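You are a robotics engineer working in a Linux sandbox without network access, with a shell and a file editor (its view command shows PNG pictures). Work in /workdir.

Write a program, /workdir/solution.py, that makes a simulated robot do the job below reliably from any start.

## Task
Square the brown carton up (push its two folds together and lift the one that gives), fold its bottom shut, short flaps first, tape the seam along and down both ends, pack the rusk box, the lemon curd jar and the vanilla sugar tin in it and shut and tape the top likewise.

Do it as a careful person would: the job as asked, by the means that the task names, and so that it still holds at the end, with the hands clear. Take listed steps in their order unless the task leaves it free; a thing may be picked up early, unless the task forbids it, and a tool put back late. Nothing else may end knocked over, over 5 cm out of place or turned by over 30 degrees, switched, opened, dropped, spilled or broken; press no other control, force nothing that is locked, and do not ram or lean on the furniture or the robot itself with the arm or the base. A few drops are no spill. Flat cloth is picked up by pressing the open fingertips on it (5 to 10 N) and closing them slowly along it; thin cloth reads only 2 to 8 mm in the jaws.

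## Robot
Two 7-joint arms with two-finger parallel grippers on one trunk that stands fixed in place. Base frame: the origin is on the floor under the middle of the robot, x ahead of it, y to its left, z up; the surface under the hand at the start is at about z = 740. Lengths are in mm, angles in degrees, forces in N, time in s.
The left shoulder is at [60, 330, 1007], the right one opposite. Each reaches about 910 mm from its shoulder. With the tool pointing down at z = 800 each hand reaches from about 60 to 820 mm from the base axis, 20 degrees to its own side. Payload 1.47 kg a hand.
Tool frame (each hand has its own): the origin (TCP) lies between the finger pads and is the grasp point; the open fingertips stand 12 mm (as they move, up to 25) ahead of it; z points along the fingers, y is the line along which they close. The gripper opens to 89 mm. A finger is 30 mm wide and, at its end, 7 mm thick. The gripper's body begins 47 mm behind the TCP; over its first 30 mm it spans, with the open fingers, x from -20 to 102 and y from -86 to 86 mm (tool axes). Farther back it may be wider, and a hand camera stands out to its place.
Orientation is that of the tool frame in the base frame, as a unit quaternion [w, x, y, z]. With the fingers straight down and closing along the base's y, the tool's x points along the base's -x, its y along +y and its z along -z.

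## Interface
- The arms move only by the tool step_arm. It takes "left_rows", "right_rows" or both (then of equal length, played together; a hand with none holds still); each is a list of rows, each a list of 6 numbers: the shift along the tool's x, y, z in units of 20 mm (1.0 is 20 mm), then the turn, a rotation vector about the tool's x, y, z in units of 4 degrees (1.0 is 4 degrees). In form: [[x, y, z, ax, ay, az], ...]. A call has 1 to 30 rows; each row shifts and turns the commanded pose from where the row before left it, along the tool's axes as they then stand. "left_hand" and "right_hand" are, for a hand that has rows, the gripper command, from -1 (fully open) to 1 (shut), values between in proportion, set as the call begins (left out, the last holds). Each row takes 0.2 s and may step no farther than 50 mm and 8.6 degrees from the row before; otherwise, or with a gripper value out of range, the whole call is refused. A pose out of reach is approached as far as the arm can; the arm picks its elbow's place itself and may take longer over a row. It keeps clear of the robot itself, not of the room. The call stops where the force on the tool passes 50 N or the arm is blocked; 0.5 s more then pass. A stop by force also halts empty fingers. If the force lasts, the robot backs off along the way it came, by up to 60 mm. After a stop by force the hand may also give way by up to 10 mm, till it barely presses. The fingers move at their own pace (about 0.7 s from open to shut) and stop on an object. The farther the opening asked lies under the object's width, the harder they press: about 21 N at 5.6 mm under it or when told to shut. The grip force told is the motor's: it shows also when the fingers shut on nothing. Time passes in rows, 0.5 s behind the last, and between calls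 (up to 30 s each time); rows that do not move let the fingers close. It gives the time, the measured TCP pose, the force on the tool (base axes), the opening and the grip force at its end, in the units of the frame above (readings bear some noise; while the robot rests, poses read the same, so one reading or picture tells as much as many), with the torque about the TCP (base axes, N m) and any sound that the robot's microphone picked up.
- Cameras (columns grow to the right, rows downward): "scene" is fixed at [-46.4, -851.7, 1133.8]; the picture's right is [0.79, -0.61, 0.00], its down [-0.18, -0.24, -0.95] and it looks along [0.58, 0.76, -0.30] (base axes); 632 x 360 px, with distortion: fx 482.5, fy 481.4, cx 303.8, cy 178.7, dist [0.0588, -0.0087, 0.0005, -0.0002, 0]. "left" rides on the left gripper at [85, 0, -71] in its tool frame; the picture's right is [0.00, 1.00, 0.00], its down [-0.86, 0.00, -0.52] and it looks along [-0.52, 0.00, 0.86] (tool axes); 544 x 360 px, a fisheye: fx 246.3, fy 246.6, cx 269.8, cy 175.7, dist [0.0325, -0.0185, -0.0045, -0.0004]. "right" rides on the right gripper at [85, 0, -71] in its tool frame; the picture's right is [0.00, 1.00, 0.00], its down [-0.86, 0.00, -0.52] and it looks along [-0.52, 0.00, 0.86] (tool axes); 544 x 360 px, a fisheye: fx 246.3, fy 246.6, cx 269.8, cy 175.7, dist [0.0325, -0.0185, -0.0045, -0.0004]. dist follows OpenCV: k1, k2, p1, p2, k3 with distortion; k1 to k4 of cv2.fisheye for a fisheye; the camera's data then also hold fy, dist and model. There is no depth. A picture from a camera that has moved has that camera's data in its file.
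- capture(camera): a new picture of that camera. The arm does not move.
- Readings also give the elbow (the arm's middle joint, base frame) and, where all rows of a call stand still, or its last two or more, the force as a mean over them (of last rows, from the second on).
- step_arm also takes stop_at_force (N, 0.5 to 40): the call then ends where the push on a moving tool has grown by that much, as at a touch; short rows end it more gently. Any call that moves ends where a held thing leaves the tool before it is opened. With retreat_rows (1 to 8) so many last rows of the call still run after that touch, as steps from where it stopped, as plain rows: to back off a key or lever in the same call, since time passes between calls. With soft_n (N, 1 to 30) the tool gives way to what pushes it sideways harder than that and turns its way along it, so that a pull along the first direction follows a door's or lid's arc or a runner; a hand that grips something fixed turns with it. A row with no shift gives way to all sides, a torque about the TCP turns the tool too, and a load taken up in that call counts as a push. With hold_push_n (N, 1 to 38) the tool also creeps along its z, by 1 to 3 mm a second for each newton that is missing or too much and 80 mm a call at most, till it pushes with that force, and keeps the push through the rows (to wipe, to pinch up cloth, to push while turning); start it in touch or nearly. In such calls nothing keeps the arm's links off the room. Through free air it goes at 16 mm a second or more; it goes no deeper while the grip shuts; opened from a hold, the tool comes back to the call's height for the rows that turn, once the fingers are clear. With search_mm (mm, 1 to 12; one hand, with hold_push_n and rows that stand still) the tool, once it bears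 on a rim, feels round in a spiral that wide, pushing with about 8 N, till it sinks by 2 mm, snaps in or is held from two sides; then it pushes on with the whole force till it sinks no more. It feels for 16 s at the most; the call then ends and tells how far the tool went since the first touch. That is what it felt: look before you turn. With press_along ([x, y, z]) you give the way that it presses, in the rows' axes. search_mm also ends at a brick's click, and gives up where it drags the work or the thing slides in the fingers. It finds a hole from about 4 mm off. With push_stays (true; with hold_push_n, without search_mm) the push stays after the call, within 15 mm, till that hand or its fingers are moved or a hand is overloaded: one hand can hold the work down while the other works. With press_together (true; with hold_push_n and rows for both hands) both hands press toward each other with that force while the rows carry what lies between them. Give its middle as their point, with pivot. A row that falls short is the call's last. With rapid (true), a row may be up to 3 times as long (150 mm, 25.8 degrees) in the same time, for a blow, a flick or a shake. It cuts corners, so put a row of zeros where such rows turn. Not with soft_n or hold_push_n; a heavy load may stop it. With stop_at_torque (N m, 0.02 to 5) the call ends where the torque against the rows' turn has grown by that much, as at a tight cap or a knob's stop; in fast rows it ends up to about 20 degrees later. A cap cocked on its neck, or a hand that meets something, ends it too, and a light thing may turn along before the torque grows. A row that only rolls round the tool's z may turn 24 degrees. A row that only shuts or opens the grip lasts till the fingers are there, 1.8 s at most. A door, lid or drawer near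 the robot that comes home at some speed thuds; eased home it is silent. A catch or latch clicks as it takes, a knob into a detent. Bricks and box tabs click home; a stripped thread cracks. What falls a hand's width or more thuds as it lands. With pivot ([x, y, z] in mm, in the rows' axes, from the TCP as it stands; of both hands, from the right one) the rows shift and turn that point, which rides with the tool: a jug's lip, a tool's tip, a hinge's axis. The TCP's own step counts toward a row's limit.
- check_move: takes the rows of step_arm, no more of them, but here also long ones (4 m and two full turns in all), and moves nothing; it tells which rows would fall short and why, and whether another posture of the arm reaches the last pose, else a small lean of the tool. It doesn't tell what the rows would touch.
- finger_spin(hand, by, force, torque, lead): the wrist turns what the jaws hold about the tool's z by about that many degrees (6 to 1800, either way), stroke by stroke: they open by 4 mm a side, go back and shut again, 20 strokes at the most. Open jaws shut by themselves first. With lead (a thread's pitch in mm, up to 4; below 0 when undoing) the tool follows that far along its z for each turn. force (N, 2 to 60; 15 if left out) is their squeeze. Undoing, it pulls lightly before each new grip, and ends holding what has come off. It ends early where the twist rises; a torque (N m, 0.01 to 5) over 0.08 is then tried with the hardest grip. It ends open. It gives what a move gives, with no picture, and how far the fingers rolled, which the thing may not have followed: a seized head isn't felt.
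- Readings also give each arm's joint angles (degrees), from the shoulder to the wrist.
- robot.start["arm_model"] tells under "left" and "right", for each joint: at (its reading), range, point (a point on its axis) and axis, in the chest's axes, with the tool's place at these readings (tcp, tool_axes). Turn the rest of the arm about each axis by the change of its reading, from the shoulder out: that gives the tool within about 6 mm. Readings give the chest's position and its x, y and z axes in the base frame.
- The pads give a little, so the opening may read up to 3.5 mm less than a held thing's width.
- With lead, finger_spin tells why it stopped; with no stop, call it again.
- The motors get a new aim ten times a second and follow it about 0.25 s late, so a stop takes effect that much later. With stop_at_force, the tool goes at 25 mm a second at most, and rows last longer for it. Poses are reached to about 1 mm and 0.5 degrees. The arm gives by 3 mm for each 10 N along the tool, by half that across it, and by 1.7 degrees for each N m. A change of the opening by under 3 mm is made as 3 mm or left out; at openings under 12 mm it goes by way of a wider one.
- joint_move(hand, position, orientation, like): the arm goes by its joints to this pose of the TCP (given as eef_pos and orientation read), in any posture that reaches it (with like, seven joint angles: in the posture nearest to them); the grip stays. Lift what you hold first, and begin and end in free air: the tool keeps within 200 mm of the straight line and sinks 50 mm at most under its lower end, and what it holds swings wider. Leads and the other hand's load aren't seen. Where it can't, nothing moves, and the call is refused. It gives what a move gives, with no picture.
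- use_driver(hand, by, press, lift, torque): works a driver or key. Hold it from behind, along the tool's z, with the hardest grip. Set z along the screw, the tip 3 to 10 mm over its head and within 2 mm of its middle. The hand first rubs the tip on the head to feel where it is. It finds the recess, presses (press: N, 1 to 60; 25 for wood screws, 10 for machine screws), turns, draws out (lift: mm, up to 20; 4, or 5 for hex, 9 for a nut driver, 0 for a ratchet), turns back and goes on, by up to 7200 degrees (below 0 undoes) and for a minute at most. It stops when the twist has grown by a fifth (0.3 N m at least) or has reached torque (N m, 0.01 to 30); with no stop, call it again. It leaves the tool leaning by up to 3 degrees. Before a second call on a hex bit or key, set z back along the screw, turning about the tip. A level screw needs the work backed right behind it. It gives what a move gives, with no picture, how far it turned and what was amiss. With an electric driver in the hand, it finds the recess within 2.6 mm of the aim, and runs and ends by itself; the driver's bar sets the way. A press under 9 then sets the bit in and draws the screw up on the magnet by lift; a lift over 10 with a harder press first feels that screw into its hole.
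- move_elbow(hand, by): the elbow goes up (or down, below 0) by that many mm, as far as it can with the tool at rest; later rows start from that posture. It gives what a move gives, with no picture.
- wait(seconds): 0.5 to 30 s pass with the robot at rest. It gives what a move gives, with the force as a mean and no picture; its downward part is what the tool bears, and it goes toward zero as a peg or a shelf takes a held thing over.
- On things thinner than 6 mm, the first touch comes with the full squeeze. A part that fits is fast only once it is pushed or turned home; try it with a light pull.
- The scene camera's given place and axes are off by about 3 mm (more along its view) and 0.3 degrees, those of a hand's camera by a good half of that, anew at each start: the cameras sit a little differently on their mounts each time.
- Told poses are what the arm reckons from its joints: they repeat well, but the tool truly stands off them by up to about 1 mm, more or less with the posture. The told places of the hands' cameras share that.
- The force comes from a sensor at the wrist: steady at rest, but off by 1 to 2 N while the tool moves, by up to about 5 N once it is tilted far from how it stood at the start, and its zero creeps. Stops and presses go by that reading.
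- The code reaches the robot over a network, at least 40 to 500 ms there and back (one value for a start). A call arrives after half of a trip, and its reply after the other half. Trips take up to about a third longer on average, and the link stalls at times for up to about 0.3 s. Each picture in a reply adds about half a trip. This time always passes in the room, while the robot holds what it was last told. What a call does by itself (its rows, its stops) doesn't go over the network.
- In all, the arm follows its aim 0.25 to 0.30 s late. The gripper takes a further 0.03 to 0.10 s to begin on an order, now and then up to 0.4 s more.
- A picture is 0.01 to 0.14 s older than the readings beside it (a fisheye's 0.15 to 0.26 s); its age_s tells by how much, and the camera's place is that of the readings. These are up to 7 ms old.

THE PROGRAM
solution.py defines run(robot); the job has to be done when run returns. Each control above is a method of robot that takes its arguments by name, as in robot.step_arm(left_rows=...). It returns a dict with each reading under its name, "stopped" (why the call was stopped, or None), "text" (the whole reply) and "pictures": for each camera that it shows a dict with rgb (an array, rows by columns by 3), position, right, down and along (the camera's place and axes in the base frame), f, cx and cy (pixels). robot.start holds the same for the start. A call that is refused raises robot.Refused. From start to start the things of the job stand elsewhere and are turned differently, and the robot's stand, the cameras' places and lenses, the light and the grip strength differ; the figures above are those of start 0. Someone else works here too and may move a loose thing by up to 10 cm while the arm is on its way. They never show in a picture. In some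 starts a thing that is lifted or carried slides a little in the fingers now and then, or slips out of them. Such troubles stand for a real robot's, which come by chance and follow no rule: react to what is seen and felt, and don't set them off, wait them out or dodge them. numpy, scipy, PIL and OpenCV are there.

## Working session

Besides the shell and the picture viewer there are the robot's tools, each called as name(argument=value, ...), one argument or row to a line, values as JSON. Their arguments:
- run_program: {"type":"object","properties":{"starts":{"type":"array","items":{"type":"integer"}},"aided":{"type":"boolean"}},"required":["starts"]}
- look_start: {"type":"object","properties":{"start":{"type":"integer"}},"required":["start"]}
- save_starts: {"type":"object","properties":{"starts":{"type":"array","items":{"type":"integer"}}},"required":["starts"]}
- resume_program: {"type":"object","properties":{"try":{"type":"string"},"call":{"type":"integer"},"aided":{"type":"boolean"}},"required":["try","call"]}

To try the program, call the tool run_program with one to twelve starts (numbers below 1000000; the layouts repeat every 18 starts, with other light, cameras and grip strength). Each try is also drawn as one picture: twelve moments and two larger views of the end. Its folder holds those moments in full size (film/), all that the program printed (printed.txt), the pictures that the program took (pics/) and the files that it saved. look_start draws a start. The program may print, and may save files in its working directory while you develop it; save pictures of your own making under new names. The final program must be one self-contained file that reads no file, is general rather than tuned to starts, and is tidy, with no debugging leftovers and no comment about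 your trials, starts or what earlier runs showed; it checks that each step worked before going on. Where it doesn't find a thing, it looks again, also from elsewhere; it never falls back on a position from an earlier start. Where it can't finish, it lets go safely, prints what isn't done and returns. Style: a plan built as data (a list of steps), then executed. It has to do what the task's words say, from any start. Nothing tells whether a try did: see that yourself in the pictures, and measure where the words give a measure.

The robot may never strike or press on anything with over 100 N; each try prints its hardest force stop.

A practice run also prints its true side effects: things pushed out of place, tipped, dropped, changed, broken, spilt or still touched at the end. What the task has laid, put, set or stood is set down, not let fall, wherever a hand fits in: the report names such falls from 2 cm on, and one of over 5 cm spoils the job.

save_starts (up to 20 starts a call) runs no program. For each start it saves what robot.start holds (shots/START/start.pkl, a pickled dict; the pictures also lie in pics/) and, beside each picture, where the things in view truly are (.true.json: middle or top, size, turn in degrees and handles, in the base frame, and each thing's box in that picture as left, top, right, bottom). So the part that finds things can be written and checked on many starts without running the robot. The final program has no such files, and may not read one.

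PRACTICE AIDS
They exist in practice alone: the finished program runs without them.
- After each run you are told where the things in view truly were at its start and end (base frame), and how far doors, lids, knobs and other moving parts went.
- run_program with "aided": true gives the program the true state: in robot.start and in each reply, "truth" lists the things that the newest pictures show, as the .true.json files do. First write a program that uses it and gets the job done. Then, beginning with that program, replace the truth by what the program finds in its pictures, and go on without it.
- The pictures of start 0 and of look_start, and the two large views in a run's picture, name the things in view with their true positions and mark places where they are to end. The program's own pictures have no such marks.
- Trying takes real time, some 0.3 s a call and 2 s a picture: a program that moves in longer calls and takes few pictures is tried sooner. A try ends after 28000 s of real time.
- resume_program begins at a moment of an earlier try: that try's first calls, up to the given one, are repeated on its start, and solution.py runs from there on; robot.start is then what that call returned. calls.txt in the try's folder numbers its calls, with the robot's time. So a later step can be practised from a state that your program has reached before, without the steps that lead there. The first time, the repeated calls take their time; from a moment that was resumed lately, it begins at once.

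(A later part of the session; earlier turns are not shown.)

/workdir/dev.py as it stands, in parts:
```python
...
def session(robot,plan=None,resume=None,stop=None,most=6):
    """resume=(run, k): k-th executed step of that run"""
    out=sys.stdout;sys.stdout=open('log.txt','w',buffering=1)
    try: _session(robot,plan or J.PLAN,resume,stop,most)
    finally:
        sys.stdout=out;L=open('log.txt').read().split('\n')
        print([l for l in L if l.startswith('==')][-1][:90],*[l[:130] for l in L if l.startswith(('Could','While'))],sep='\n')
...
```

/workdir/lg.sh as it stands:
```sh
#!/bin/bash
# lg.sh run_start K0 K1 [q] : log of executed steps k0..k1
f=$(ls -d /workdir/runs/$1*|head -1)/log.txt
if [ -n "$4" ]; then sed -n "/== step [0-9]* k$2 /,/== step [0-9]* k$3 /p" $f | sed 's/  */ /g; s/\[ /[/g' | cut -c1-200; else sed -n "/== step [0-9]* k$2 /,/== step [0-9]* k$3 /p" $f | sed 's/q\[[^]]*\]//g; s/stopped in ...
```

run_program(
  starts=[1010,1011,1012,1013,1014,1015,1016,1017],
  aided=false,
)

```text
start 1010: the program ran to its end; ended at 1032 s after 416 calls; force stops 0; side effects: none; picture: runs/072_start1010/film.png
truly, at the start (base frame, mm): brown carton middle [417.0, -209.0, 742.0], turned -94.0 degrees; rusk box middle [420.0, 157.0, 770.0], turned 4.0 degrees; brown carton inside top [372.0, -206.0, 818.0], turned -94.0 degrees; lemon curd jar middle [411.0, 67.0, 772.0], turned 1.0 degrees; vanilla sugar tin middle [433.0, -23.0, 770.0], turned 1.0 degrees; brown carton back wall middle [406.0, -358.0, 751.0], turned to 178.0 degrees (shut 90.0, open 0.0); brown carton back top flap middle [495.0, -365.0, 751.0], turned to 0.0 degrees (shut 90.0, open 0.0); brown carton back bottom flap middle [317.0, -352.0, 751.0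], turned to 0.0 degrees (shut 90.0, open 0.0); brown carton front top flap middle [505.0, -215.0, 742.0], turned to 0.0 degrees (shut 90.0, open 0.0); brown carton left wall middle [419.0, -174.0, 748.0], turned to 2.0 degrees (shut 90.0, open 0.0); brown carton left top flap middle [504.0, -180.0, 748.0], turned to 0.0 degrees (shut 90.0, open 0.0); brown carton front bottom flap middle [328.0, -202.0, 742.0], turned to 0.0 degrees (shut 90.0, open 0.0); brown carton left bottom flap middle [334.0, -168.0, 748.0], turned to 0.0 degrees (shut 90.0, open 0.0); gift board middle [421.0, 67.0, 745.0], turned 1.0 degrees; red tape gun middle [440.0, -554.0, 769.0], turned -3.0 degrees
truly, at the end (base frame, mm): brown carton middle [504.0, -268.0, 792.0], turned -98.0 degrees; brown carton right top flap middle [420.0, -328.0, 839.0], turned to 89.9 degrees (shut 90.0, open 0.0); red tape gun middle [437.0, -552.0, 769.0], turned -3.0 degrees; brown carton right wall middle [413.0, -366.0, 792.0], turned to 92.2 degrees (shut 90.0, open 0.0); brown carton front top flap middle [466.0, -263.0, 843.0], turned to 90.1 degrees (shut 90.0, open 0.0); brown carton back top flap middle [390.0, -247.0, 843.0], turned to 90.2 degrees (shut 90.0, open 0.0); brown carton back wall middle [353.0, -241.0, 792.0], turned to 87.8 degrees (shut 90.0, open 0.0); brown carton left top flap middle [437.0, -181.0, 839.0], turned to 89.9 degrees (shut 90.0, open 0.0); brown carton left wall middle [443.0, -144.0, 792.0], turned to 92.2 degrees (shut 90.0, open 0.0)
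truly, parts that move: brown carton back wall turns from 90 (shut) to 0 (open) degrees: 178 at the start, 45 to 178 on the way, 87.8 at the end; brown carton back top flap turns from 90 (shut) to 0 (open) degrees: 0 at the start, -94.6 to 90.5 on the way, 90.2 at the end; brown carton back bottom flap turns from 90 (shut) to 0 (open) degrees: 0 at the start, -0.6 to 90.3 on the way, 90 at the end; brown carton front top flap turns from 90 (shut) to 0 (open) degrees: 0 at the start, -95.2 to 90.3 on the way, 90.1 at the end; brown carton left wall turns from 90 (shut) to 0 (open) degrees: 2 at the start, 2 to 135 on the way, 92.2 at the end; brown carton left top flap turns from 90 (shut) to 0 (open) degrees: 0 at the start, 0 to 96.3 on the way, 89.9 at the end; brown carton front bottom flap turns from 90 (shut) to 0 (open) degrees: 0 at the start, 0 to 90.6 on the way, 90 at the end; brown carton left bottom flap turns from 90 (shut) to 0 (open) degrees: 0 at the start, 0 to 125 on the way, 89.7 at the end
The carton is packed, shut and taped.

start 1011: the program ran to its end; ended at 1007 s after 407 calls; force stops 0; side effects: none; picture: runs/072_start1011/film.png
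truly, at the start (base frame, mm): brown carton middle [421.0, -54.0, 742.0], turned -94.0 degrees; rusk box middle [457.0, 310.0, 770.0], turned -50.0 degrees; brown carton inside top [376.0, -51.0, 818.0], turned -94.0 degrees; lemon curd jar middle [379.0, 264.0, 772.0], turned -53.0 degrees; vanilla sugar tin middle [319.0, 193.0, 770.0], turned -53.0 degrees; gift board middle [385.0, 256.0, 745.0], turned -53.0 degrees; brown carton left wall middle [423.0, -19.0, 748.0], turned to 2.0 degrees (shut 90.0, open 0.0); brown carton left bottom flap middle [338.0, -13.0, 748.0], turned to 0.0 degrees (shut 90.0, open 0.0); brown carton front bottom flap middle [332.0, -48.0, 742.0], turned to 0.0 degrees (shut 90.0, open 0.0); brown carton back wall middle [411.0, -204.0, 751.0], turned to 178.0 degrees (shut 90.0, open 0.0); brown carton back bottom flap middle [322.0, -198.0, 751.0], turned to 0.0 degrees (shut 90.0, open 0.0); brown carton left top flap middle [508.0, -25.0, 748.0], turned to 0.0 degrees (shut 90.0, open 0.0); brown carton front top flap middle [509.0, -60.0, 742.0], turned to 0.0 degrees (shut 90.0, open 0.0); brown carton back top flap middle [499.0, -209.0, 751.0], turned to 0.0 degrees (shut 90.0, open 0.0); carton leaflet middle [736.0, 146.0, 873.0], turned -97.0 degrees
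truly, at the end (base frame, mm): brown carton middle [505.0, -176.0, 792.0], turned -96.0 degrees; red tape gun middle [412.0, -451.0, 769.0], turned 15.0 degrees; brown carton right top flap middle [423.0, -239.0, 839.0], turned to 90.0 degrees (shut 90.0, open 0.0); brown carton right wall middle [418.0, -276.0, 792.0], turned to 92.2 degrees (shut 90.0, open 0.0); checked napkin middle [525.0, -694.0, 758.0], its own corners [[562.0, -661.0, 741.0], [621.0, -752.0, 741.0], [537.0, -791.0, 741.0], [395.0, -585.0, 741.0]], 28% lying open; gift board middle [385.0, 256.0, 745.0], turned -53.0 degrees; brown carton front top flap middle [467.0, -172.0, 843.0], turned to 90.3 degrees (shut 90.0, open 0.0); brown carton back top flap middle [391.0, -158.0, 843.0], turned to 90.3 degrees (shut 90.0, open 0.0); brown carton back wall middle [353.0, -155.0, 792.0], turned to 87.8 degrees (shut 90.0, open 0.0)
truly, parts that move: brown carton left wall turns from 90 (shut) to 0 (open) degrees: 2 at the start, 2 to 135 on the way, 92.2 at the end; brown carton left bottom flap turns from 90 (shut) to 0 (open) degrees: 0 at the start, 0 to 130.8 on the way, 89.7 at the end; brown carton front bottom flap turns from 90 (shut) to 0 (open) degrees: 0 at the start, 0 to 90.6 on the way, 90 at the end; brown carton back wall turns from 90 (shut) to 0 (open) degrees: 178 at the start, 45 to 178 on the way, 87.8 at the end; brown carton back bottom flap turns from 90 (shut) to 0 (open) degrees: 0 at the start, 0 to 90.3 on the way, 90 at the end; brown carton left top flap turns from 90 (shut) to 0 (open) degrees: 0 at the start, 0 to 96.7 on the way, 90 at the end; brown carton front top flap turns from 90 (shut) to 0 (open) degrees: 0 at the start, -94.6 to 90.3 on the way, 90.3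 at the end; brown carton back top flap turns from 90 (shut) to 0 (open) degrees: 0 at the start, -94.2 to 90.5 on the way, 90.3 at the end
The carton is packed, shut and taped.

start 1012: the program ran to its end; ended at 1235 s after 491 calls; force stops 0; side effects: none; picture: runs/072_start1012/film.png
truly, at the start (base frame, mm): brown carton middle [508.0, -181.0, 742.0], turned -66.0 degrees; rusk box middle [490.0, 55.0, 770.0], turned 127.0 degrees; brown carton inside top [467.0, -199.0, 818.0], turned -66.0 degrees; lemon curd jar middle [571.0, 96.0, 772.0], turned 124.0 degrees; vanilla sugar tin middle [635.0, 163.0, 770.0], turned 124.0 degrees; brown carton back bottom flap middle [487.0, -354.0, 751.0], turned to 0.0 degrees (shut 90.0, open 0.0); brown carton back wall middle [568.0, -319.0, 751.0], turned to 178.0 degrees (shut 90.0, open 0.0); gift board middle [565.0, 105.0, 745.0], turned 124.0 degrees; brown carton front bottom flap middle [427.0, -217.0, 742.0], turned to 0.0 degrees (shut 90.0, open 0.0); brown carton left bottom flap middle [416.0, -183.0, 748.0], turned to 0.0 degrees (shut 90.0, open 0.0); brown carton back top flap middle [649.0, -283.0, 751.0], turned to 0.0 degrees (shut 90.0, open 0.0); brown carton left wall middle [494.0, -149.0, 748.0], turned to 2.0 degrees (shut 90.0, open 0.0); brown carton front top flap middle [590.0, -146.0, 742.0], turned to 0.0 degrees (shut 90.0, open 0.0); brown carton left top flap middle [572.0, -115.0, 748.0], turned to 0.0 degrees (shut 90.0, open 0.0); red tape gun middle [575.0, -608.0, 769.0], turned 19.0 degrees
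truly, at the end (base frame, mm): brown carton middle [495.0, -181.0, 792.0], turned -95.0 degrees; brown carton right top flap middle [412.0, -248.0, 839.0], turned to 90.0 degrees (shut 90.0, open 0.0); brown carton right wall middle [409.0, -286.0, 792.0], turned to 90.0 degrees (shut 90.0, open 0.0); red tape gun middle [572.0, -607.0, 769.0], turned 20.0 degrees; brown carton front top flap middle [457.0, -178.0, 843.0], turned to 90.1 degrees (shut 90.0, open 0.0); brown carton back top flap middle [380.0, -171.0, 843.0], turned to 90.3 degrees (shut 90.0, open 0.0); brown carton back wall middle [342.0, -168.0, 792.0], turned to 90.0 degrees (shut 90.0, open 0.0); brown carton left top flap middle [425.0, -101.0, 839.0], turned to 90.0 degrees (shut 90.0, open 0.0)
truly, parts that move: brown carton back bottom flap turns from 90 (shut) to 0 (open) degrees: 0 at the start, -0.4 to 90.3 on the way, 90 at the end; brown carton back wall turns from 90 (shut) to 0 (open) degrees: 178 at the start, 45 to 178 on the way, 90 at the end; brown carton front bottom flap turns from 90 (shut) to 0 (open) degrees: 0 at the start, 0 to 90.7 on the way, 90 at the end; brown carton left bottom flap turns from 90 (shut) to 0 (open) degrees: 0 at the start, 0 to 141.7 on the way, 89.7 at the end; brown carton back top flap turns from 90 (shut) to 0 (open) degrees: 0 at the start, -94.5 to 90.6 on the way, 90.3 at the end; brown carton left wall turns from 90 (shut) to 0 (open) degrees: 2 at the start, 2 to 135 on the way, 90 at the end; brown carton front top flap turns from 90 (shut) to 0 (open) degrees: 0 at the start, -94.5 to 90.3 on the way, 90.1 at the end; brown carton left top flap turns from 90 (shut) to 0 (open) degrees: 0 at the start, 0 to 96 on the way, 90 at the end
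Could not tape the bottom seam and both ends: the right hand does not find the carton.
The carton is packed, shut and taped.

start 1013: the program ran to its end; ended at 1051 s after 411 calls; force stops 0; side effects: none; picture: runs/072_start1013/film.png
truly, at the start (base frame, mm): brown carton middle [516.0, -166.0, 742.0], turned -79.0 degrees; rusk box middle [466.0, 81.0, 770.0], turned 164.0 degrees; brown carton inside top [473.0, -175.0, 818.0], turned -79.0 degrees; lemon curd jar middle [504.0, 163.0, 772.0], turned 161.0 degrees; vanilla sugar tin middle [515.0, 254.0, 770.0], turned 161.0 degrees; brown carton left bottom flap middle [426.0, -148.0, 748.0], turned to 0.0 degrees (shut 90.0, open 0.0); brown carton front bottom flap middle [429.0, -183.0, 742.0], turned to 0.0 degrees (shut 90.0, open 0.0); brown carton left wall middle [510.0, -132.0, 748.0], turned to 2.0 degrees (shut 90.0, open 0.0); gift board middle [495.0, 166.0, 745.0], turned 161.0 degrees; brown carton back bottom flap middle [458.0, -330.0, 751.0], turned to 0.0 degrees (shut 90.0, open 0.0); brown carton back wall middle [545.0, -313.0, 751.0], turned to 178.0 degrees (shut 90.0, open 0.0); brown carton left top flap middle [593.0, -116.0, 748.0], turned to 0.0 degrees (shut 90.0, open 0.0); brown carton right bottom flap middle [468.0, -364.0, 744.0], turned to -0.0 degrees (shut 90.0, open 0.0); brown carton front top flap middle [604.0, -149.0, 742.0], turned to 0.0 degrees (shut 90.0, open 0.0); brown carton right wall middle [552.0, -348.0, 744.0], turned to 2.0 degrees (shut 90.0, open 0.0); brown carton back top flap middle [632.0, -297.0, 751.0], turned to 0.0 degrees (shut 90.0, open 0.0)
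truly, at the end (base frame, mm): brown carton middle [513.0, -179.0, 792.0], turned -95.0 degrees; red tape gun middle [436.0, -540.0, 769.0], turned 8.0 degrees; brown carton right top flap middle [431.0, -243.0, 839.0], turned to 89.9 degrees (shut 90.0, open 0.0); brown carton right wall middle [426.0, -281.0, 792.0], turned to 92.2 degrees (shut 90.0, open 0.0); brown carton front top flap middle [475.0, -176.0, 843.0], turned to 90.1 degrees (shut 90.0, open 0.0); brown carton back top flap middle [398.0, -163.0, 843.0], turned to 90.3 degrees (shut 90.0, open 0.0); brown carton back wall middle [360.0, -159.0, 792.0], turned to 87.8 degrees (shut 90.0, open 0.0); checked napkin middle [575.0, -794.0, 758.0], its own corners [[612.0, -761.0, 741.0], [671.0, -852.0, 741.0], [587.0, -891.0, 741.0], [445.0, -685.0, 741.0]], 28% lying open; gift board middle [495.0, 166.0, 745.0], turned 161.0 degrees; brown carton left top flap middle [442.0, -96.0, 839.0], turned to 89.9 degrees (shut 90.0, open 0.0)
truly, parts that move: brown carton left bottom flap turns from 90 (shut) to 0 (open) degrees: 0 at the start, 0 to 132.4 on the way, 89.7 at the end; brown carton front bottom flap turns from 90 (shut) to 0 (open) degrees: 0 at the start, 0 to 90.6 on the way, 90 at the end; brown carton left wall turns from 90 (shut) to 0 (open) degrees: 2 at the start, 2 to 135 on the way, 92.2 at the end; brown carton back bottom flap turns from 90 (shut) to 0 (open) degrees: 0 at the start, -0.1 to 90.3 on the way, 90 at the end; brown carton back wall turns from 90 (shut) to 0 (open) degrees: 178 at the start, 45 to 178 on the way, 87.8 at the end; brown carton left top flap turns from 90 (shut) to 0 (open) degrees: 0 at the start, 0 to 95.1 on the way, 89.9 at the end; brown carton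 right bottom flap turns from 90 (shut) to 0 (open) degrees: -0 at the start, -0 to 129.5 on the way, 89.7 at the end; brown carton front top flap turns from 90 (shut) to 0 (open) degrees: 0 at the start, -95 to 90.3 on the way, 90.1 at the end
The carton is packed, shut and taped.

start 1014: the program ran to its end; ended at 1133 s after 412 calls; force stops 0; side effects: none; picture: runs/072_start1014/film.png
truly, at the start (base frame, mm): brown carton middle [435.0, -2.0, 742.0], turned -81.0 degrees; rusk box middle [429.0, 245.0, 770.0], turned 96.0 degrees; brown carton inside top [391.0, -9.0, 818.0], turned -81.0 degrees; lemon curd jar middle [519.0, 239.0, 772.0], turned 93.0 degrees; vanilla sugar tin middle [608.0, 263.0, 770.0], turned 93.0 degrees; brown carton back wall middle [458.0, -150.0, 751.0], turned to 178.0 degrees (shut 90.0, open 0.0); brown carton back bottom flap middle [370.0, -163.0, 751.0], turned to 0.0 degrees (shut 90.0, open 0.0); brown carton back top flap middle [546.0, -137.0, 751.0], turned to 0.0 degrees (shut 90.0, open 0.0); brown carton front bottom flap middle [347.0, -15.0, 742.0], turned to 0.0 degrees (shut 90.0, open 0.0); brown carton left wall middle [430.0, 33.0, 748.0], turned to 2.0 degrees (shut 90.0, open 0.0); brown carton front top flap middle [523.0, 12.0, 742.0], turned to 0.0 degrees (shut 90.0, open 0.0); brown carton left bottom flap middle [346.0, 20.0, 748.0], turned to 0.0 degrees (shut 90.0, open 0.0); brown carton left top flap middle [514.0, 46.0, 748.0], turned to 0.0 degrees (shut 90.0, open 0.0); gift board middle [519.0, 249.0, 745.0], turned 93.0 degrees; red tape gun middle [462.0, -427.0, 769.0], turned 17.0 degrees
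truly, at the end (base frame, mm): brown carton middle [505.0, -178.0, 792.0], turned -95.0 degrees; red tape gun middle [458.0, -426.0, 769.0], turned 17.0 degrees; brown carton right top flap middle [424.0, -242.0, 839.0], turned to 90.0 degrees (shut 90.0, open 0.0); brown carton right wall middle [419.0, -280.0, 792.0], turned to 92.2 degrees (shut 90.0, open 0.0); checked napkin middle [575.0, -694.0, 758.0], its own corners [[612.0, -661.0, 741.0], [671.0, -752.0, 741.0], [587.0, -791.0, 741.0], [445.0, -585.0, 741.0]], 28% lying open; brown carton front top flap middle [467.0, -175.0, 843.0], turned to 90.2 degrees (shut 90.0, open 0.0); brown carton back top flap middle [391.0, -162.0, 843.0], turned to 90.3 degrees (shut 90.0, open 0.0); gift board middle [519.0, 249.0, 745.0], turned 93.0 degrees; brown carton back wall middle [353.0, -159.0, 792.0], turned to 87.8 degrees (shut 90.0, open 0.0); brown carton left top flap middle [434.0, -95.0, 839.0], turned to 89.9 degrees (shut 90.0, open 0.0)
truly, parts that move: brown carton back wall turns from 90 (shut) to 0 (open) degrees: 178 at the start, 45 to 178 on the way, 87.8 at the end; brown carton back bottom flap turns from 90 (shut) to 0 (open) degrees: 0 at the start, -0.4 to 90.3 on the way, 90 at the end; brown carton back top flap turns from 90 (shut) to 0 (open) degrees: 0 at the start, -94.5 to 90.5 on the way, 90.3 at the end; brown carton front bottom flap turns from 90 (shut) to 0 (open) degrees: 0 at the start, 0 to 90.5 on the way, 90 at the end; brown carton left wall turns from 90 (shut) to 0 (open) degrees: 2 at the start, 2 to 135 on the way, 92.2 at the end; brown carton front top flap turns from 90 (shut) to 0 (open) degrees: 0 at the start, -94.9 to 90.3 on the way, 90.2 at the end; brown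 carton left bottom flap turns from 90 (shut) to 0 (open) degrees: 0 at the start, 0 to 147.9 on the way, 89.7 at the end; brown carton left top flap turns from 90 (shut) to 0 (open) degrees: 0 at the start, 0 to 96.7 on the way, 89.9 at the end
The carton is packed, shut and taped.

start 1015: the program ran to its end; ended at 999 s after 408 calls; force stops 0; side effects: none; picture: runs/072_start1015/film.png
truly, at the start (base frame, mm): brown carton middle [426.0, -73.0, 742.0], turned -110.0 degrees; rusk box middle [342.0, 162.0, 770.0], turned 156.0 degrees; brown carton inside top [384.0, -57.0, 818.0], turned -110.0 degrees; lemon curd jar middle [392.0, 238.0, 772.0], turned 153.0 degrees; vanilla sugar tin middle [415.0, 327.0, 770.0], turned 153.0 degrees; gift board middle [383.0, 242.0, 745.0], turned 153.0 degrees; brown carton left wall middle [438.0, -40.0, 748.0], turned to 2.0 degrees (shut 90.0, open 0.0); brown carton left bottom flap middle [359.0, -10.0, 748.0], turned to 0.0 degrees (shut 90.0, open 0.0); brown carton front bottom flap middle [343.0, -42.0, 742.0], turned to 0.0 degrees (shut 90.0, open 0.0); brown carton back wall middle [374.0, -213.0, 751.0], turned to 178.0 degrees (shut 90.0, open 0.0); brown carton back bottom flap middle [291.0, -182.0, 751.0], turned to 0.0 degrees (shut 90.0, open 0.0); brown carton left top flap middle [518.0, -69.0, 748.0], turned to 0.0 degrees (shut 90.0, open 0.0); brown carton front top flap middle [509.0, -103.0, 742.0], turned to 0.0 degrees (shut 90.0, open 0.0); brown carton back top flap middle [458.0, -244.0, 751.0], turned to 0.0 degrees (shut 90.0, open 0.0); carton leaflet middle [762.0, 159.0, 873.0], turned -89.0 degrees
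truly, at the end (base frame, mm): brown carton middle [500.0, -180.0, 792.0], turned -96.0 degrees; red tape gun middle [421.0, -429.0, 769.0], turned -1.0 degrees; brown carton right top flap middle [418.0, -242.0, 839.0], turned to 90.0 degrees (shut 90.0, open 0.0); brown carton right wall middle [412.0, -280.0, 792.0], turned to 92.2 degrees (shut 90.0, open 0.0); checked napkin middle [525.0, -694.0, 758.0], its own corners [[562.0, -661.0, 741.0], [621.0, -752.0, 741.0], [537.0, -791.0, 741.0], [395.0, -585.0, 741.0]], 28% lying open; brown carton front top flap middle [462.0, -176.0, 843.0], turned to 90.1 degrees (shut 90.0, open 0.0); gift board middle [383.0, 242.0, 745.0], turned 153.0 degrees; brown carton back top flap middle [386.0, -162.0, 843.0], turned to 90.3 degrees (shut 90.0, open 0.0); brown carton back wall middle [348.0, -158.0, 792.0], turned to 87.8 degrees (shut 90.0, open 0.0); brown carton left top flap middle [430.0, -95.0, 839.0], turned to 90.0 degrees (shut 90.0, open 0.0)
truly, parts that move: brown carton left wall turns from 90 (shut) to 0 (open) degrees: 2 at the start, 2 to 135 on the way, 92.2 at the end; brown carton left bottom flap turns from 90 (shut) to 0 (open) degrees: 0 at the start, 0 to 129.7 on the way, 89.7 at the end; brown carton front bottom flap turns from 90 (shut) to 0 (open) degrees: 0 at the start, 0 to 90.7 on the way, 90 at the end; brown carton back wall turns from 90 (shut) to 0 (open) degrees: 178 at the start, 45 to 178 on the way, 87.8 at the end; brown carton back bottom flap turns from 90 (shut) to 0 (open) degrees: 0 at the start, -0.4 to 90.3 on the way, 90 at the end; brown carton left top flap turns from 90 (shut) to 0 (open) degrees: 0 at the start, 0 to 96.1 on the way, 90 at the end; brown carton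 front top flap turns from 90 (shut) to 0 (open) degrees: 0 at the start, -94.6 to 90.3 on the way, 90.1 at the end; brown carton back top flap turns from 90 (shut) to 0 (open) degrees: 0 at the start, -94.4 to 90.5 on the way, 90.3 at the end
The carton is packed, shut and taped.

start 1016: the program ran to its end; ended at 1054 s after 422 calls; force stops 0; side effects: none; picture: runs/072_start1016/film.png
truly, at the start (base frame, mm): rusk box middle [620.0, 194.0, 770.0], turned -90.0 degrees; brown carton inside top [460.0, -100.0, 818.0], turned -121.0 degrees; lemon curd jar middle [531.0, 210.0, 772.0], turned -93.0 degrees; vanilla sugar tin middle [440.0, 195.0, 770.0], turned -93.0 degrees; brown carton front bottom flap middle [422.0, -77.0, 742.0], turned to 0.0 degrees (shut 90.0, open 0.0); brown carton back wall middle [420.0, -252.0, 751.0], turned to 178.0 degrees (shut 90.0, open 0.0); brown carton left wall middle [516.0, -94.0, 748.0], turned to 2.0 degrees (shut 90.0, open 0.0); brown carton left bottom flap middle [444.0, -49.0, 748.0], turned to 0.0 degrees (shut 90.0, open 0.0); brown carton back bottom flap middle [344.0, -205.0, 751.0], turned to 0.0 degrees (shut 90.0, open 0.0); brown carton front top flap middle [574.0, -170.0, 742.0], turned to 0.0 degrees (shut 90.0, open 0.0); brown carton left top flap middle [589.0, -138.0, 748.0], turned to 0.0 degrees (shut 90.0, open 0.0); brown carton back top flap middle [496.0, -298.0, 751.0], turned to 0.0 degrees (shut 90.0, open 0.0); gift board middle [530.0, 200.0, 745.0], turned -93.0 degrees; red tape gun middle [538.0, -469.0, 769.0], turned 8.0 degrees
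truly, at the end (base frame, mm): brown carton middle [502.0, -182.0, 792.0], turned -96.0 degrees; red tape gun middle [536.0, -470.0, 769.0], turned 9.0 degrees; brown carton right top flap middle [420.0, -245.0, 839.0], turned to 90.0 degrees (shut 90.0, open 0.0); brown carton right wall middle [414.0, -283.0, 792.0], turned to 92.2 degrees (shut 90.0, open 0.0); brown carton front top flap middle [464.0, -178.0, 843.0], turned to 90.1 degrees (shut 90.0, open 0.0); brown carton back top flap middle [388.0, -165.0, 843.0], turned to 90.3 degrees (shut 90.0, open 0.0); brown carton back wall middle [350.0, -161.0, 792.0], turned to 87.8 degrees (shut 90.0, open 0.0); checked napkin middle [625.0, -744.0, 758.0], its own corners [[662.0, -711.0, 741.0], [721.0, -802.0, 741.0], [637.0, -841.0, 741.0], [495.0, -635.0, 741.0]], 28% lying open; gift board middle [530.0, 200.0, 745.0], turned -93.0 degrees; brown carton left top flap middle [432.0, -98.0, 839.0], turned to 90.0 degrees (shut 90.0, open 0.0)
truly, parts that move: brown carton front bottom flap turns from 90 (shut) to 0 (open) degrees: 0 at the start, 0 to 90.6 on the way, 90 at the end; brown carton back wall turns from 90 (shut) to 0 (open) degrees: 178 at the start, 45 to 178 on the way, 87.8 at the end; brown carton left wall turns from 90 (shut) to 0 (open) degrees: 2 at the start, 2 to 135 on the way, 92.2 at the end; brown carton left bottom flap turns from 90 (shut) to 0 (open) degrees: 0 at the start, 0 to 131.5 on the way, 89.7 at the end; brown carton back bottom flap turns from 90 (shut) to 0 (open) degrees: 0 at the start, -0.2 to 90.3 on the way, 90 at the end; brown carton front top flap turns from 90 (shut) to 0 (open) degrees: 0 at the start, -94.7 to 90.3 on the way, 90.1 at the end; brown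 carton left top flap turns from 90 (shut) to 0 (open) degrees: 0 at the start, 0 to 95.9 on the way, 90 at the end; brown carton back top flap turns from 90 (shut) to 0 (open) degrees: 0 at the start, -94.8 to 90.5 on the way, 90.3 at the end
The carton is packed, shut and taped.

start 1017: the program ran to its end; ended at 1174 s after 451 calls; force stops 0; side effects: none; picture: runs/072_start1017/film.png
truly, at the start (base frame, mm): brown carton middle [382.0, -175.0, 742.0], turned -83.0 degrees; rusk box middle [475.0, 64.0, 770.0], turned -84.0 degrees; brown carton inside top [338.0, -181.0, 818.0], turned -83.0 degrees; lemon curd jar middle [384.0, 70.0, 772.0], turned -87.0 degrees; vanilla sugar tin middle [296.0, 45.0, 770.0], turned -87.0 degrees; brown carton back wall middle [402.0, -324.0, 751.0], turned to 178.0 degrees (shut 90.0, open 0.0); brown carton back top flap middle [490.0, -312.0, 751.0], turned to 0.0 degrees (shut 90.0, open 0.0); brown carton right wall middle [406.0, -359.0, 744.0], turned to 2.0 degrees (shut 90.0, open 0.0); brown carton right top flap middle [491.0, -348.0, 744.0], turned to -0.0 degrees (shut 90.0, open 0.0); brown carton back bottom flap middle [314.0, -335.0, 751.0], turned to 0.0 degrees (shut 90.0, open 0.0); brown carton right bottom flap middle [322.0, -370.0, 744.0], turned to -0.0 degrees (shut 90.0, open 0.0); brown carton front top flap middle [471.0, -164.0, 742.0], turned to 0.0 degrees (shut 90.0, open 0.0); gift board middle [385.0, 60.0, 745.0], turned -87.0 degrees; brown carton left wall middle [378.0, -140.0, 748.0], turned to 2.0 degrees (shut 90.0, open 0.0); brown carton left top flap middle [462.0, -129.0, 748.0], turned to 0.0 degrees (shut 90.0, open 0.0); brown carton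 front bottom flap middle [294.0, -187.0, 742.0], turned to 0.0 degrees (shut 90.0, open 0.0)
truly, at the end (base frame, mm): brown carton middle [505.0, -218.0, 792.0], turned -96.0 degrees; red tape gun middle [378.0, -575.0, 769.0], turned 12.0 degrees; brown carton right top flap middle [423.0, -280.0, 839.0], turned to 89.9 degrees (shut 90.0, open 0.0); brown carton right wall middle [417.0, -318.0, 792.0], turned to 92.2 degrees (shut 90.0, open 0.0); brown carton front top flap middle [467.0, -214.0, 843.0], turned to 90.1 degrees (shut 90.0, open 0.0); brown carton back top flap middle [391.0, -199.0, 843.0], turned to 90.3 degrees (shut 90.0, open 0.0); brown carton back wall middle [353.0, -195.0, 792.0], turned to 87.8 degrees (shut 90.0, open 0.0); brown carton left top flap middle [435.0, -133.0, 839.0], turned to 89.9 degrees (shut 90.0, open 0.0)
truly, parts that move: brown carton back wall turns from 90 (shut) to 0 (open) degrees: 178 at the start, 45 to 178 on the way, 87.8 at the end; brown carton back top flap turns from 90 (shut) to 0 (open) degrees: 0 at the start, -94.8 to 90.5 on the way, 90.3 at the end; brown carton right wall turns from 90 (shut) to 0 (open) degrees: 2 at the start, 2 to 135 on the way, 92.2 at the end; brown carton right top flap turns from 90 (shut) to 0 (open) degrees: -0 at the start, -0 to 95.2 on the way, 89.9 at the end; brown carton back bottom flap turns from 90 (shut) to 0 (open) degrees: 0 at the start, -0.8 to 90.3 on the way, 90 at the end; brown carton right bottom flap turns from 90 (shut) to 0 (open) degrees: -0 at the start, -0 to 123.5 on the way, 89.7 at the end; brown carton front top flap turns from 90 (shut) to 0 (open) degrees: 0 at the start, -95 to 90.3 on the way, 90.1 at the end; brown carton left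 wall turns from 90 (shut) to 0 (open) degrees: 2 at the start, 2 to 135 on the way, 92.2 at the end
Could not pack the vanilla sugar tin: the fingers missed the vanilla sugar tin.
The carton is packed, shut and taped.
```

```bash
cd /workdir; cmp job.py solution.py && echo same; sed -i 's/\[110:240,175:365\]/[70:200,175:365]/' tapes.py; python tapes.py 072
```

```text
same
```

View /workdir/tmp/v.png

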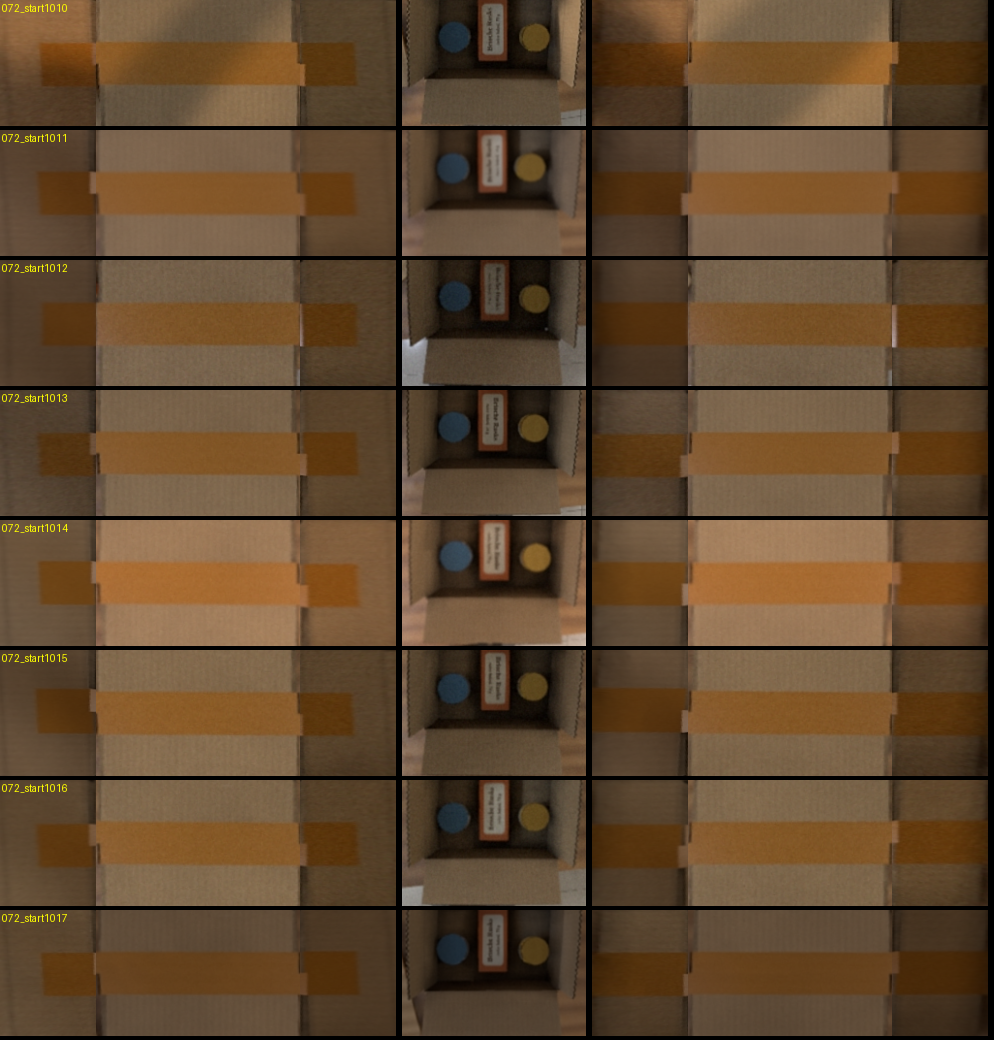

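```bash
cd /workdir
ls runs/072_start1012/pics | grep png | tr '\n' ' '; echo; ls runs/072_start1017/pics | grep png | tr '\n' ' '; echo; sed -n 110,200p runs/072_start1012/calls.txt | awk '{printf "%s:%s:%s ",$1,$2,substr($4,1,2)}'
```

```text
000_left.png 000_right.png 000_scene.png 005_left.png 008_left.png 010_left.png 014_left.png 018_left.png 021_right.png 025_right.png 030_right.png 036_right.png 050_right.png 063_right.png 097_right.png 101_right.png 118_right.png 120_right.png 132_right.png 135_right.png 155_right.png 159_right.png 166_right.png 171_right.png 175_right.png 196_right.png 210_right.png 222_right.png 232_right.png 237_right.png 243_right.png 247_right.png 252_right.png 274_right.png 284_right.png 288_left.png 290_right.png 294_right.png 308_right.png 311_right.png 326_right.png 330_right.png 343_right.png 346_right.png 352_left.png 356_left.png 370_right.png 373_right.png 378_left.png 383_right.png 396_right.png 398_right.png 405_left.png 409_left.png 423_right.png 426_right.png 437_right.png 439_right.png 450_right.png 453_right.png 470_right.png 475_right.png 481_right.png 485_right.png 490_right.png 516_right.png 526_right.png 530_left.png 532_right.png 536_right.png 542_right.png 
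000_left.png 000_right.png 000_scene.png 004_left.png 007_left.png 009_left.png 013_right.png 016_right.png 022_right.png 028_right.png 034_right.png 045_right.png 058_right.png 094_right.png 097_right.png 113_right.png 117_right.png 128_right.png 132_right.png 153_right.png 157_right.png 164_right.png 169_right.png 173_right.png 197_right.png 208_right.png 212_left.png 214_right.png 218_right.png 234_right.png 236_right.png 250_right.png 253_right.png 267_right.png 270_right.png 276_left.png 281_left.png 295_right.png 297_right.png 302_left.png 309_right.png 321_right.png 324_right.png 330_left.png 336_right.png 347_right.png 353_left.png 357_left.png 364_right.png 382_right.png 384_right.png 396_right.png 399_right.png 409_right.png 412_right.png 430_right.png 436_right.png 442_right.png 446_right.png 450_right.png 474_right.png 487_right.png 491_left.png 493_right.png 497_right.png 501_right.png 
110:282.6:st 111:284.1:st 112:285.4:st 113:286.7:st 114:292.9:st 115:294.6:st 116:296.9:st 117:299.1:st 118:304.0:st 119:308.9:st 120:311.1:st 121:313.8:st 122:314.9:wa 123:315.1:ca 124:319.2:st 125:321.3:st 126:322.5:wa 127:322.7:ca 128:325.8:st 129:330.4:st 130:333.4:st 131:334.5:st 132:335.7:wa 133:335.9:ca 134:338.3:st 135:344.4:st 136:345.6:wa 137:345.8:ca 138:350.6:st 139:353.1:st 140:354.3:wa 141:354.5:ca 142:356.7:st 143:358.2:st 144:359.8:st 145:361.1:st 146:362.4:st 147:368.4:st 148:369.7:st 149:371.0:st 150:372.3:st 151:373.6:st 152:375.0:st 153:376.3:st 154:377.6:st 155:378.9:st 156:380.2:st 157:381.6:st 158:382.9:st 159:384.2:st 160:385.4:wa 161:385.6:ca 162:392.6:st 163:396.4:st 164:399.3:st 165:400.6:st 166:401.7:st 167:405.0:st 168:410.8:st 169:414.2:st 170:418.1:st 171:419.4:mo 172:420.6:wa 173:420.7:ca 174:428.6:st 175:435.6:st 176:437.1:st 177:439.8:st 178:444.2:st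 179:445.7:st 180:447.6:st 181:448.9:st 182:454.5:st 183:455.7:wa 184:455.9:ca 185:465.8:st 186:468.2:st 187:471.6:st 188:473.9:st 189:478.8:st 190:480.9:st 191:483.6:st 192:484.8:wa 193:484.9:ca 194:488.7:st 195:490.9:st 196:492.1:wa 197:492.3:ca 198:495.2:st 199:499.8:st 200:502.9:st 
```

```bash
cd /workdir; python - <<'E'
from PIL import Image,ImageDraw
ns=[159,175,196,210,222,232,247,252,'288_left']
o=Image.new('RGB',(544*3,360*3))
for k,n in enumerate(ns):
    f=f'runs/072_start1012/pics/{n}.png' if isinstance(n,str) else f'runs/072_start1012/pics/{n}_right.png'
    im=Image.open(f).convert('RGB');ImageDraw.Draw(im).text((4,4),str(n),fill='yellow');o.paste(im,(k%3*544,k//3*360))
o.save('tmp/v.png')
E
```

```text
(no output)
```

View /workdir/tmp/v.png

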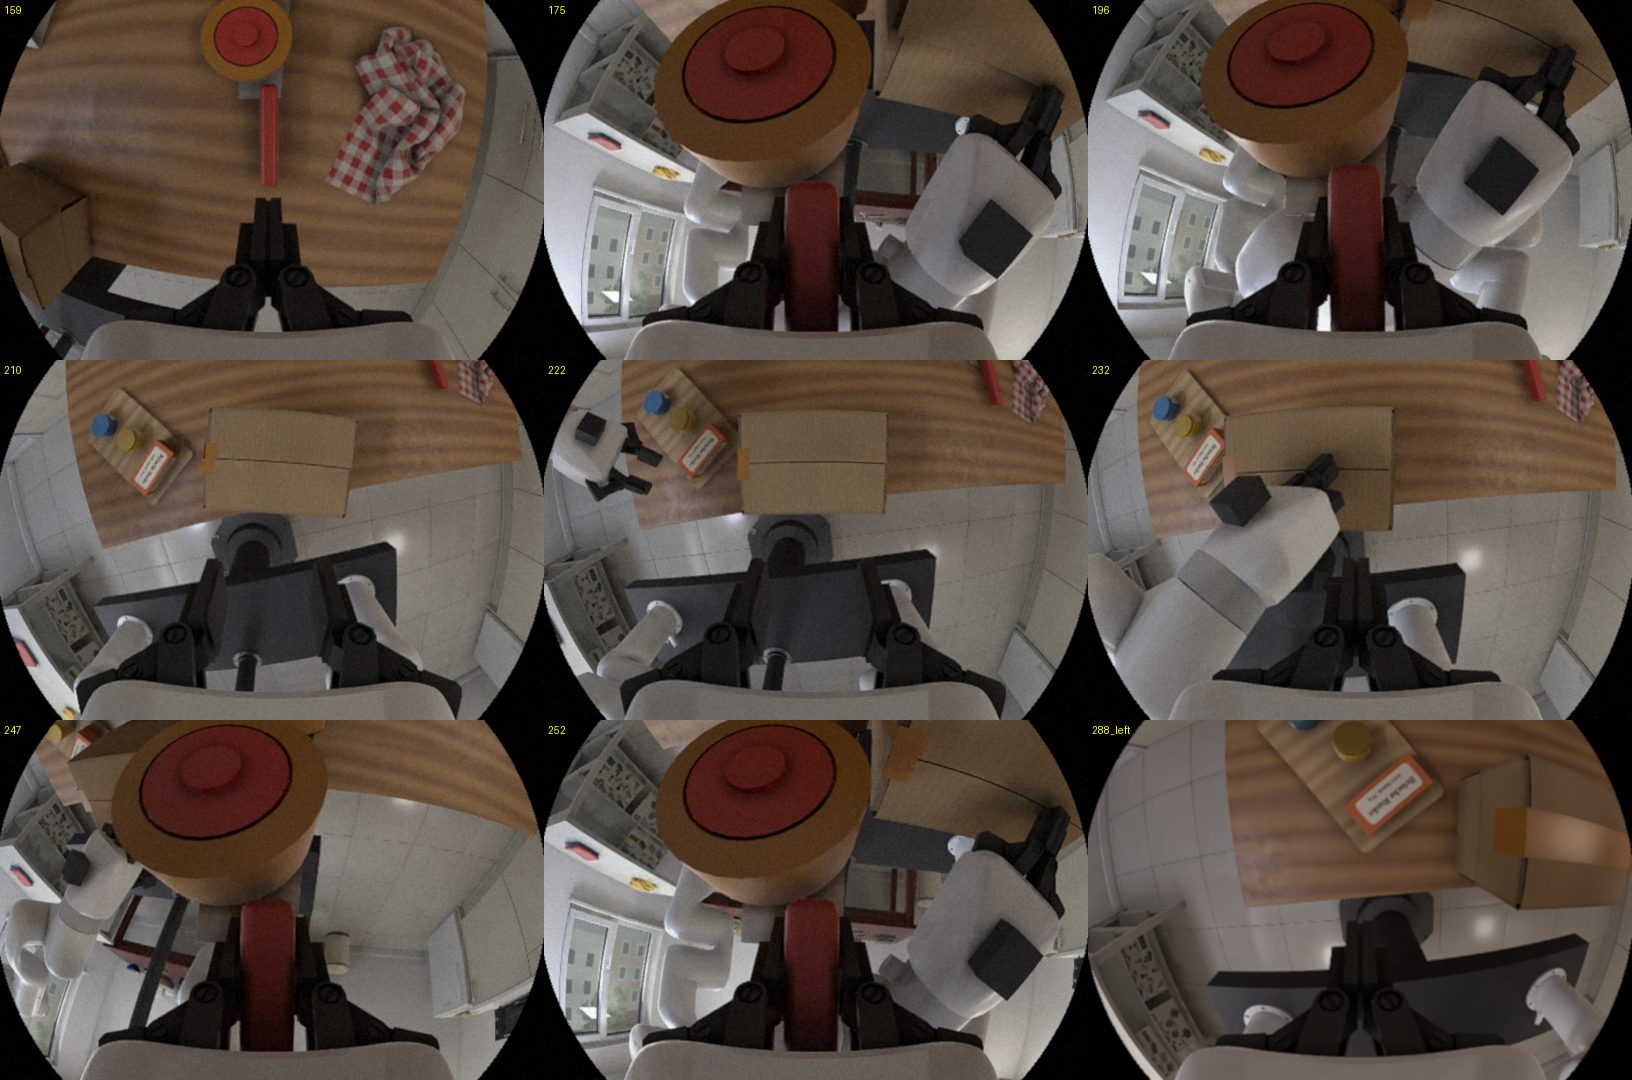

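```bash
cd /workdir; cat tmp/devwrap.py; cat > solution.py <<'E'
import sys; sys.path.insert(0,'/workdir')
from dev import *
def run(robot):
    session(robot,stop=9,most=1)
E
```

```text
import sys; sys.path.insert(0,'/workdir')
from dev import *
def run(robot): session(robot)
```

run_program(
  starts=[1012],
  aided=true,
)

```text
start 1012: the program ran to its end; ended at 414 s after 163 calls; force stops 0; side effects: carton front bottom is still touched; tape gun is still touched; picture: runs/073_start1012/film.png
truly, at the start (base frame, mm): brown carton middle [508.0, -181.0, 742.0], turned -66.0 degrees; rusk box middle [490.0, 55.0, 770.0], turned 127.0 degrees; brown carton inside top [467.0, -199.0, 818.0], turned -66.0 degrees; lemon curd jar middle [571.0, 96.0, 772.0], turned 124.0 degrees; vanilla sugar tin middle [635.0, 163.0, 770.0], turned 124.0 degrees; brown carton back bottom flap middle [487.0, -354.0, 751.0], turned to 0.0 degrees (shut 90.0, open 0.0); brown carton back wall middle [568.0, -319.0, 751.0], turned to 178.0 degrees (shut 90.0, open 0.0); gift board middle [565.0, 105.0, 745.0], turned 124.0 degrees; brown carton front bottom flap middle [427.0, -217.0, 742.0], turned to 0.0 degrees (shut 90.0, open 0.0); brown carton left bottom flap middle [416.0, -183.0, 748.0], turned to 0.0 degrees (shut 90.0, open 0.0); brown carton back top flap middle [649.0, -283.0, 751.0], turned to 0.0 degrees (shut 90.0, open 0.0); brown carton left wall middle [494.0, -149.0, 748.0], turned to 2.0 degrees (shut 90.0, open 0.0); brown carton front top flap middle [590.0, -146.0, 742.0], turned to 0.0 degrees (shut 90.0, open 0.0); brown carton left top flap middle [572.0, -115.0, 748.0], turned to 0.0 degrees (shut 90.0, open 0.0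); red tape gun middle [575.0, -608.0, 769.0], turned 19.0 degrees
truly, at the end (base frame, mm): brown carton middle [362.0, -173.0, 866.0], turned -102.0 degrees; rusk box middle [490.0, 55.0, 770.0], turned 127.0 degrees; brown carton inside top [437.0, -188.0, 911.0], turned -102.0 degrees; lemon curd jar middle [571.0, 96.0, 772.0], turned 124.0 degrees; vanilla sugar tin middle [635.0, 163.0, 770.0], turned 124.0 degrees; brown carton front bottom flap middle [399.0, -180.0, 917.0], turned to 90.3 degrees (shut 90.0, open 0.0); red tape gun middle [398.0, -350.0, 999.0], turned 76.0 degrees; brown carton left bottom flap middle [454.0, -113.0, 913.0], turned to 90.0 degrees (shut 90.0, open 0.0); brown carton back bottom flap middle [476.0, -189.0, 917.0], turned to 90.2 degrees (shut 90.0, open 0.0); brown carton right bottom flap middle [422.0, -257.0, 913.0], turned to 90.0 degrees (shut 90.0, open 0.0); brown carton left wall middle [460.0, -75.0, 866.0], turned to 92.4 degrees (shut 90.0, open 0.0); brown carton back wall middle [514.0, -197.0, 866.0], turned to 87.6 degrees (shut 90.0, open 0.0); brown carton front top flap middle [362.0, -173.0, 778.0], turned to -0.6 degrees (shut 90.0, open 0.0); brown carton right wall middle [416.0, -294.0, 866.0], turned to 92.4 degrees (shut 90.0, open 0.0); brown carton left top flap middle [460.0, -75.0, 782.0], turned to 0.0 degrees (shut 90.0, open 0.0); brown carton back top flap middle [513.0, -197.0, 778.0], turned to 1.5 degrees (shut 90.0, open 0.0)
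truly, parts that move: brown carton back bottom flap turns from 90 (shut) to 0 (open) degrees: 0 at the start, -1 to 90.3 on the way, 90.2 at the end; brown carton back wall turns from 90 (shut) to 0 (open) degrees: 178 at the start, 45 to 178 on the way, 87.6 at the end; brown carton front bottom flap turns from 90 (shut) to 0 (open) degrees: 0 at the start, 0 to 90.6 on the way, 90.3 at the end; brown carton left bottom flap turns from 90 (shut) to 0 (open) degrees: 0 at the start, 0 to 136 on the way, 90 at the end; brown carton back top flap turns from 90 (shut) to 0 (open) degrees: 0 at the start, 0 to 5.2 on the way, 1.5 at the end; brown carton left wall turns from 90 (shut) to 0 (open) degrees: 2 at the start, 2 to 135 on the way, 92.4 at the end; brown carton front top flap turns from 90 (shut) to 0 (open) degrees: 0 at the start, -3.4 to 1.3 on the way, -0.6 at the end; brown carton left top flap turns from 90 (shut) to 0 (open) degrees: 0 at the start, 0 to 0 on the way, 0 at the end
== step 9 k9 (resume call 163) put the tape gun down
```

```bash
cd /workdir; cp job.py solution.py; ./lg.sh 073_start1012 8 9 | head -60
```

```text
== step 8 k8 (resume call 124) tape the bottom seam and both ends
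 #125 s9 r:[368 -248 1129] F[0.3 -0.1 -0.4] w0 
 SEE#127 held shut 0.47 [434 -191 866] -103 skew=-1 | bBf=88 fBf=90 lBf=90 lw=92 rBf=90 0.3s
 #128 s13 r:[589 -649 1031] F[0.2 -0.5 -0.4] w0 
 #129 s4 r:[588 -649 995] F[0.7 -0.3 -0.1] w0 
 SEE#131 tape gun 0.91 [841 -656 770] 6 | 0.1s
 SEE#131 upturned tape gun 0.46 [854 -588 770] 6 | 0.1s
 SEE#131 tape gun on edge 0.48 [836 -623 770] 5 | 0.1s
 #132 s7 r:[643 -643 880] F[0.3 0. -0.7] w44 
 #133 s10 r:[643 -642 783] F[0.5 0. -0.5] w44 
 #134 s12 r:[642 -643 767] F[0.8 -0.5 1.8] w44 S 12 (right hand): the force on the tool changed by as much as was asked; the
 #135 s1 r:[642 -643 767] F[-0.1 -1.2 3.5] w22 
 #138 s4 r:[642 -643 796] F[0.4 0.1 -5. ] w22 
 #139 s27 r:[462 -446 1140] F[0.8 -0.4 -3.8] w22 
 #142 s19 r:[475 -50 1137] F[0.8 -0.9 -3.5] w22 
 #143 s9 l:[423 -212 944] F[-1.6 2.1 12.8] w0 r:[464 -49 1057] F[0.8 -0.7 -3.4] w22 
 #146 s8 r:[461 -64 1059] F[1.4 2. -3.2] w22 
 #147 s4 r:[460 -69 1058] F[2.4 3. -4.4] w22 
 #148 s4 r:[459 -72 1059] F[2.1 4.4 -3.8] w22 
 #149 s3 r:[458 -74 1059] F[2.4 5.3 -3.3] w22 
 ! hands 40 at row 0/27 gun-left 24 at 26
 #150 s27 r:[454 -92 1128] F[0.1 -0.5 1.7] w22 
 ! hands 47 at row 0/3 gun-left 23 at 0
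 #151 s3 r:[455 -94 1128] F[0.2 -0.1 3.5] w22 
 ! hands 47 at row 0/3 gun-left 23 at 0
 #152 s3 r:[454 -94 1128] F[0.8 -0.5 7.5] w22 
 ! hands 44 at row 2/12 gun-left 19 at 4
 #153 s12 l:[374 -148 944] F[-1.3 5. 13.1] w0 
 ! hands 73 at row 0/50 gun-left 14 at 20
 #154 s30 r:[409 -294 1112] F[0.6 0.3 7.3] w22 
 #155 s20 r:[379 -422 1072] F[1. -0.8 3. ] w22 
 #156 s5 r:[376 -436 1071] F[1.2 -1.3 2.6] w22 
 #157 s17 r:[371 -455 1044] F[1.2 -1.2 -3.6] w22 
 #158 s6 r:[374 -446 1044] F[1.2 -1.9 -3.3] w22 
 #159 s4 r:[375 -442 1045] F[0.1 -6.2 -2. ] w22 
 #160 s3 r:[375 -441 1045] F[-0.5 -8.3 -1.5] w22 
 #161 s14 r:[376 -441 997] F[-0.2 -9.1 -0.7] w22 
 #162 s9 r:[384 -406 1026] F[-1.2 -15.2 2.7] w22 
 #163 s5 r:[387 -391 1035] F[-0.4 -15.2 4.9] w22 
== step 9 k9 (resume call 163) put the tape gun down
```

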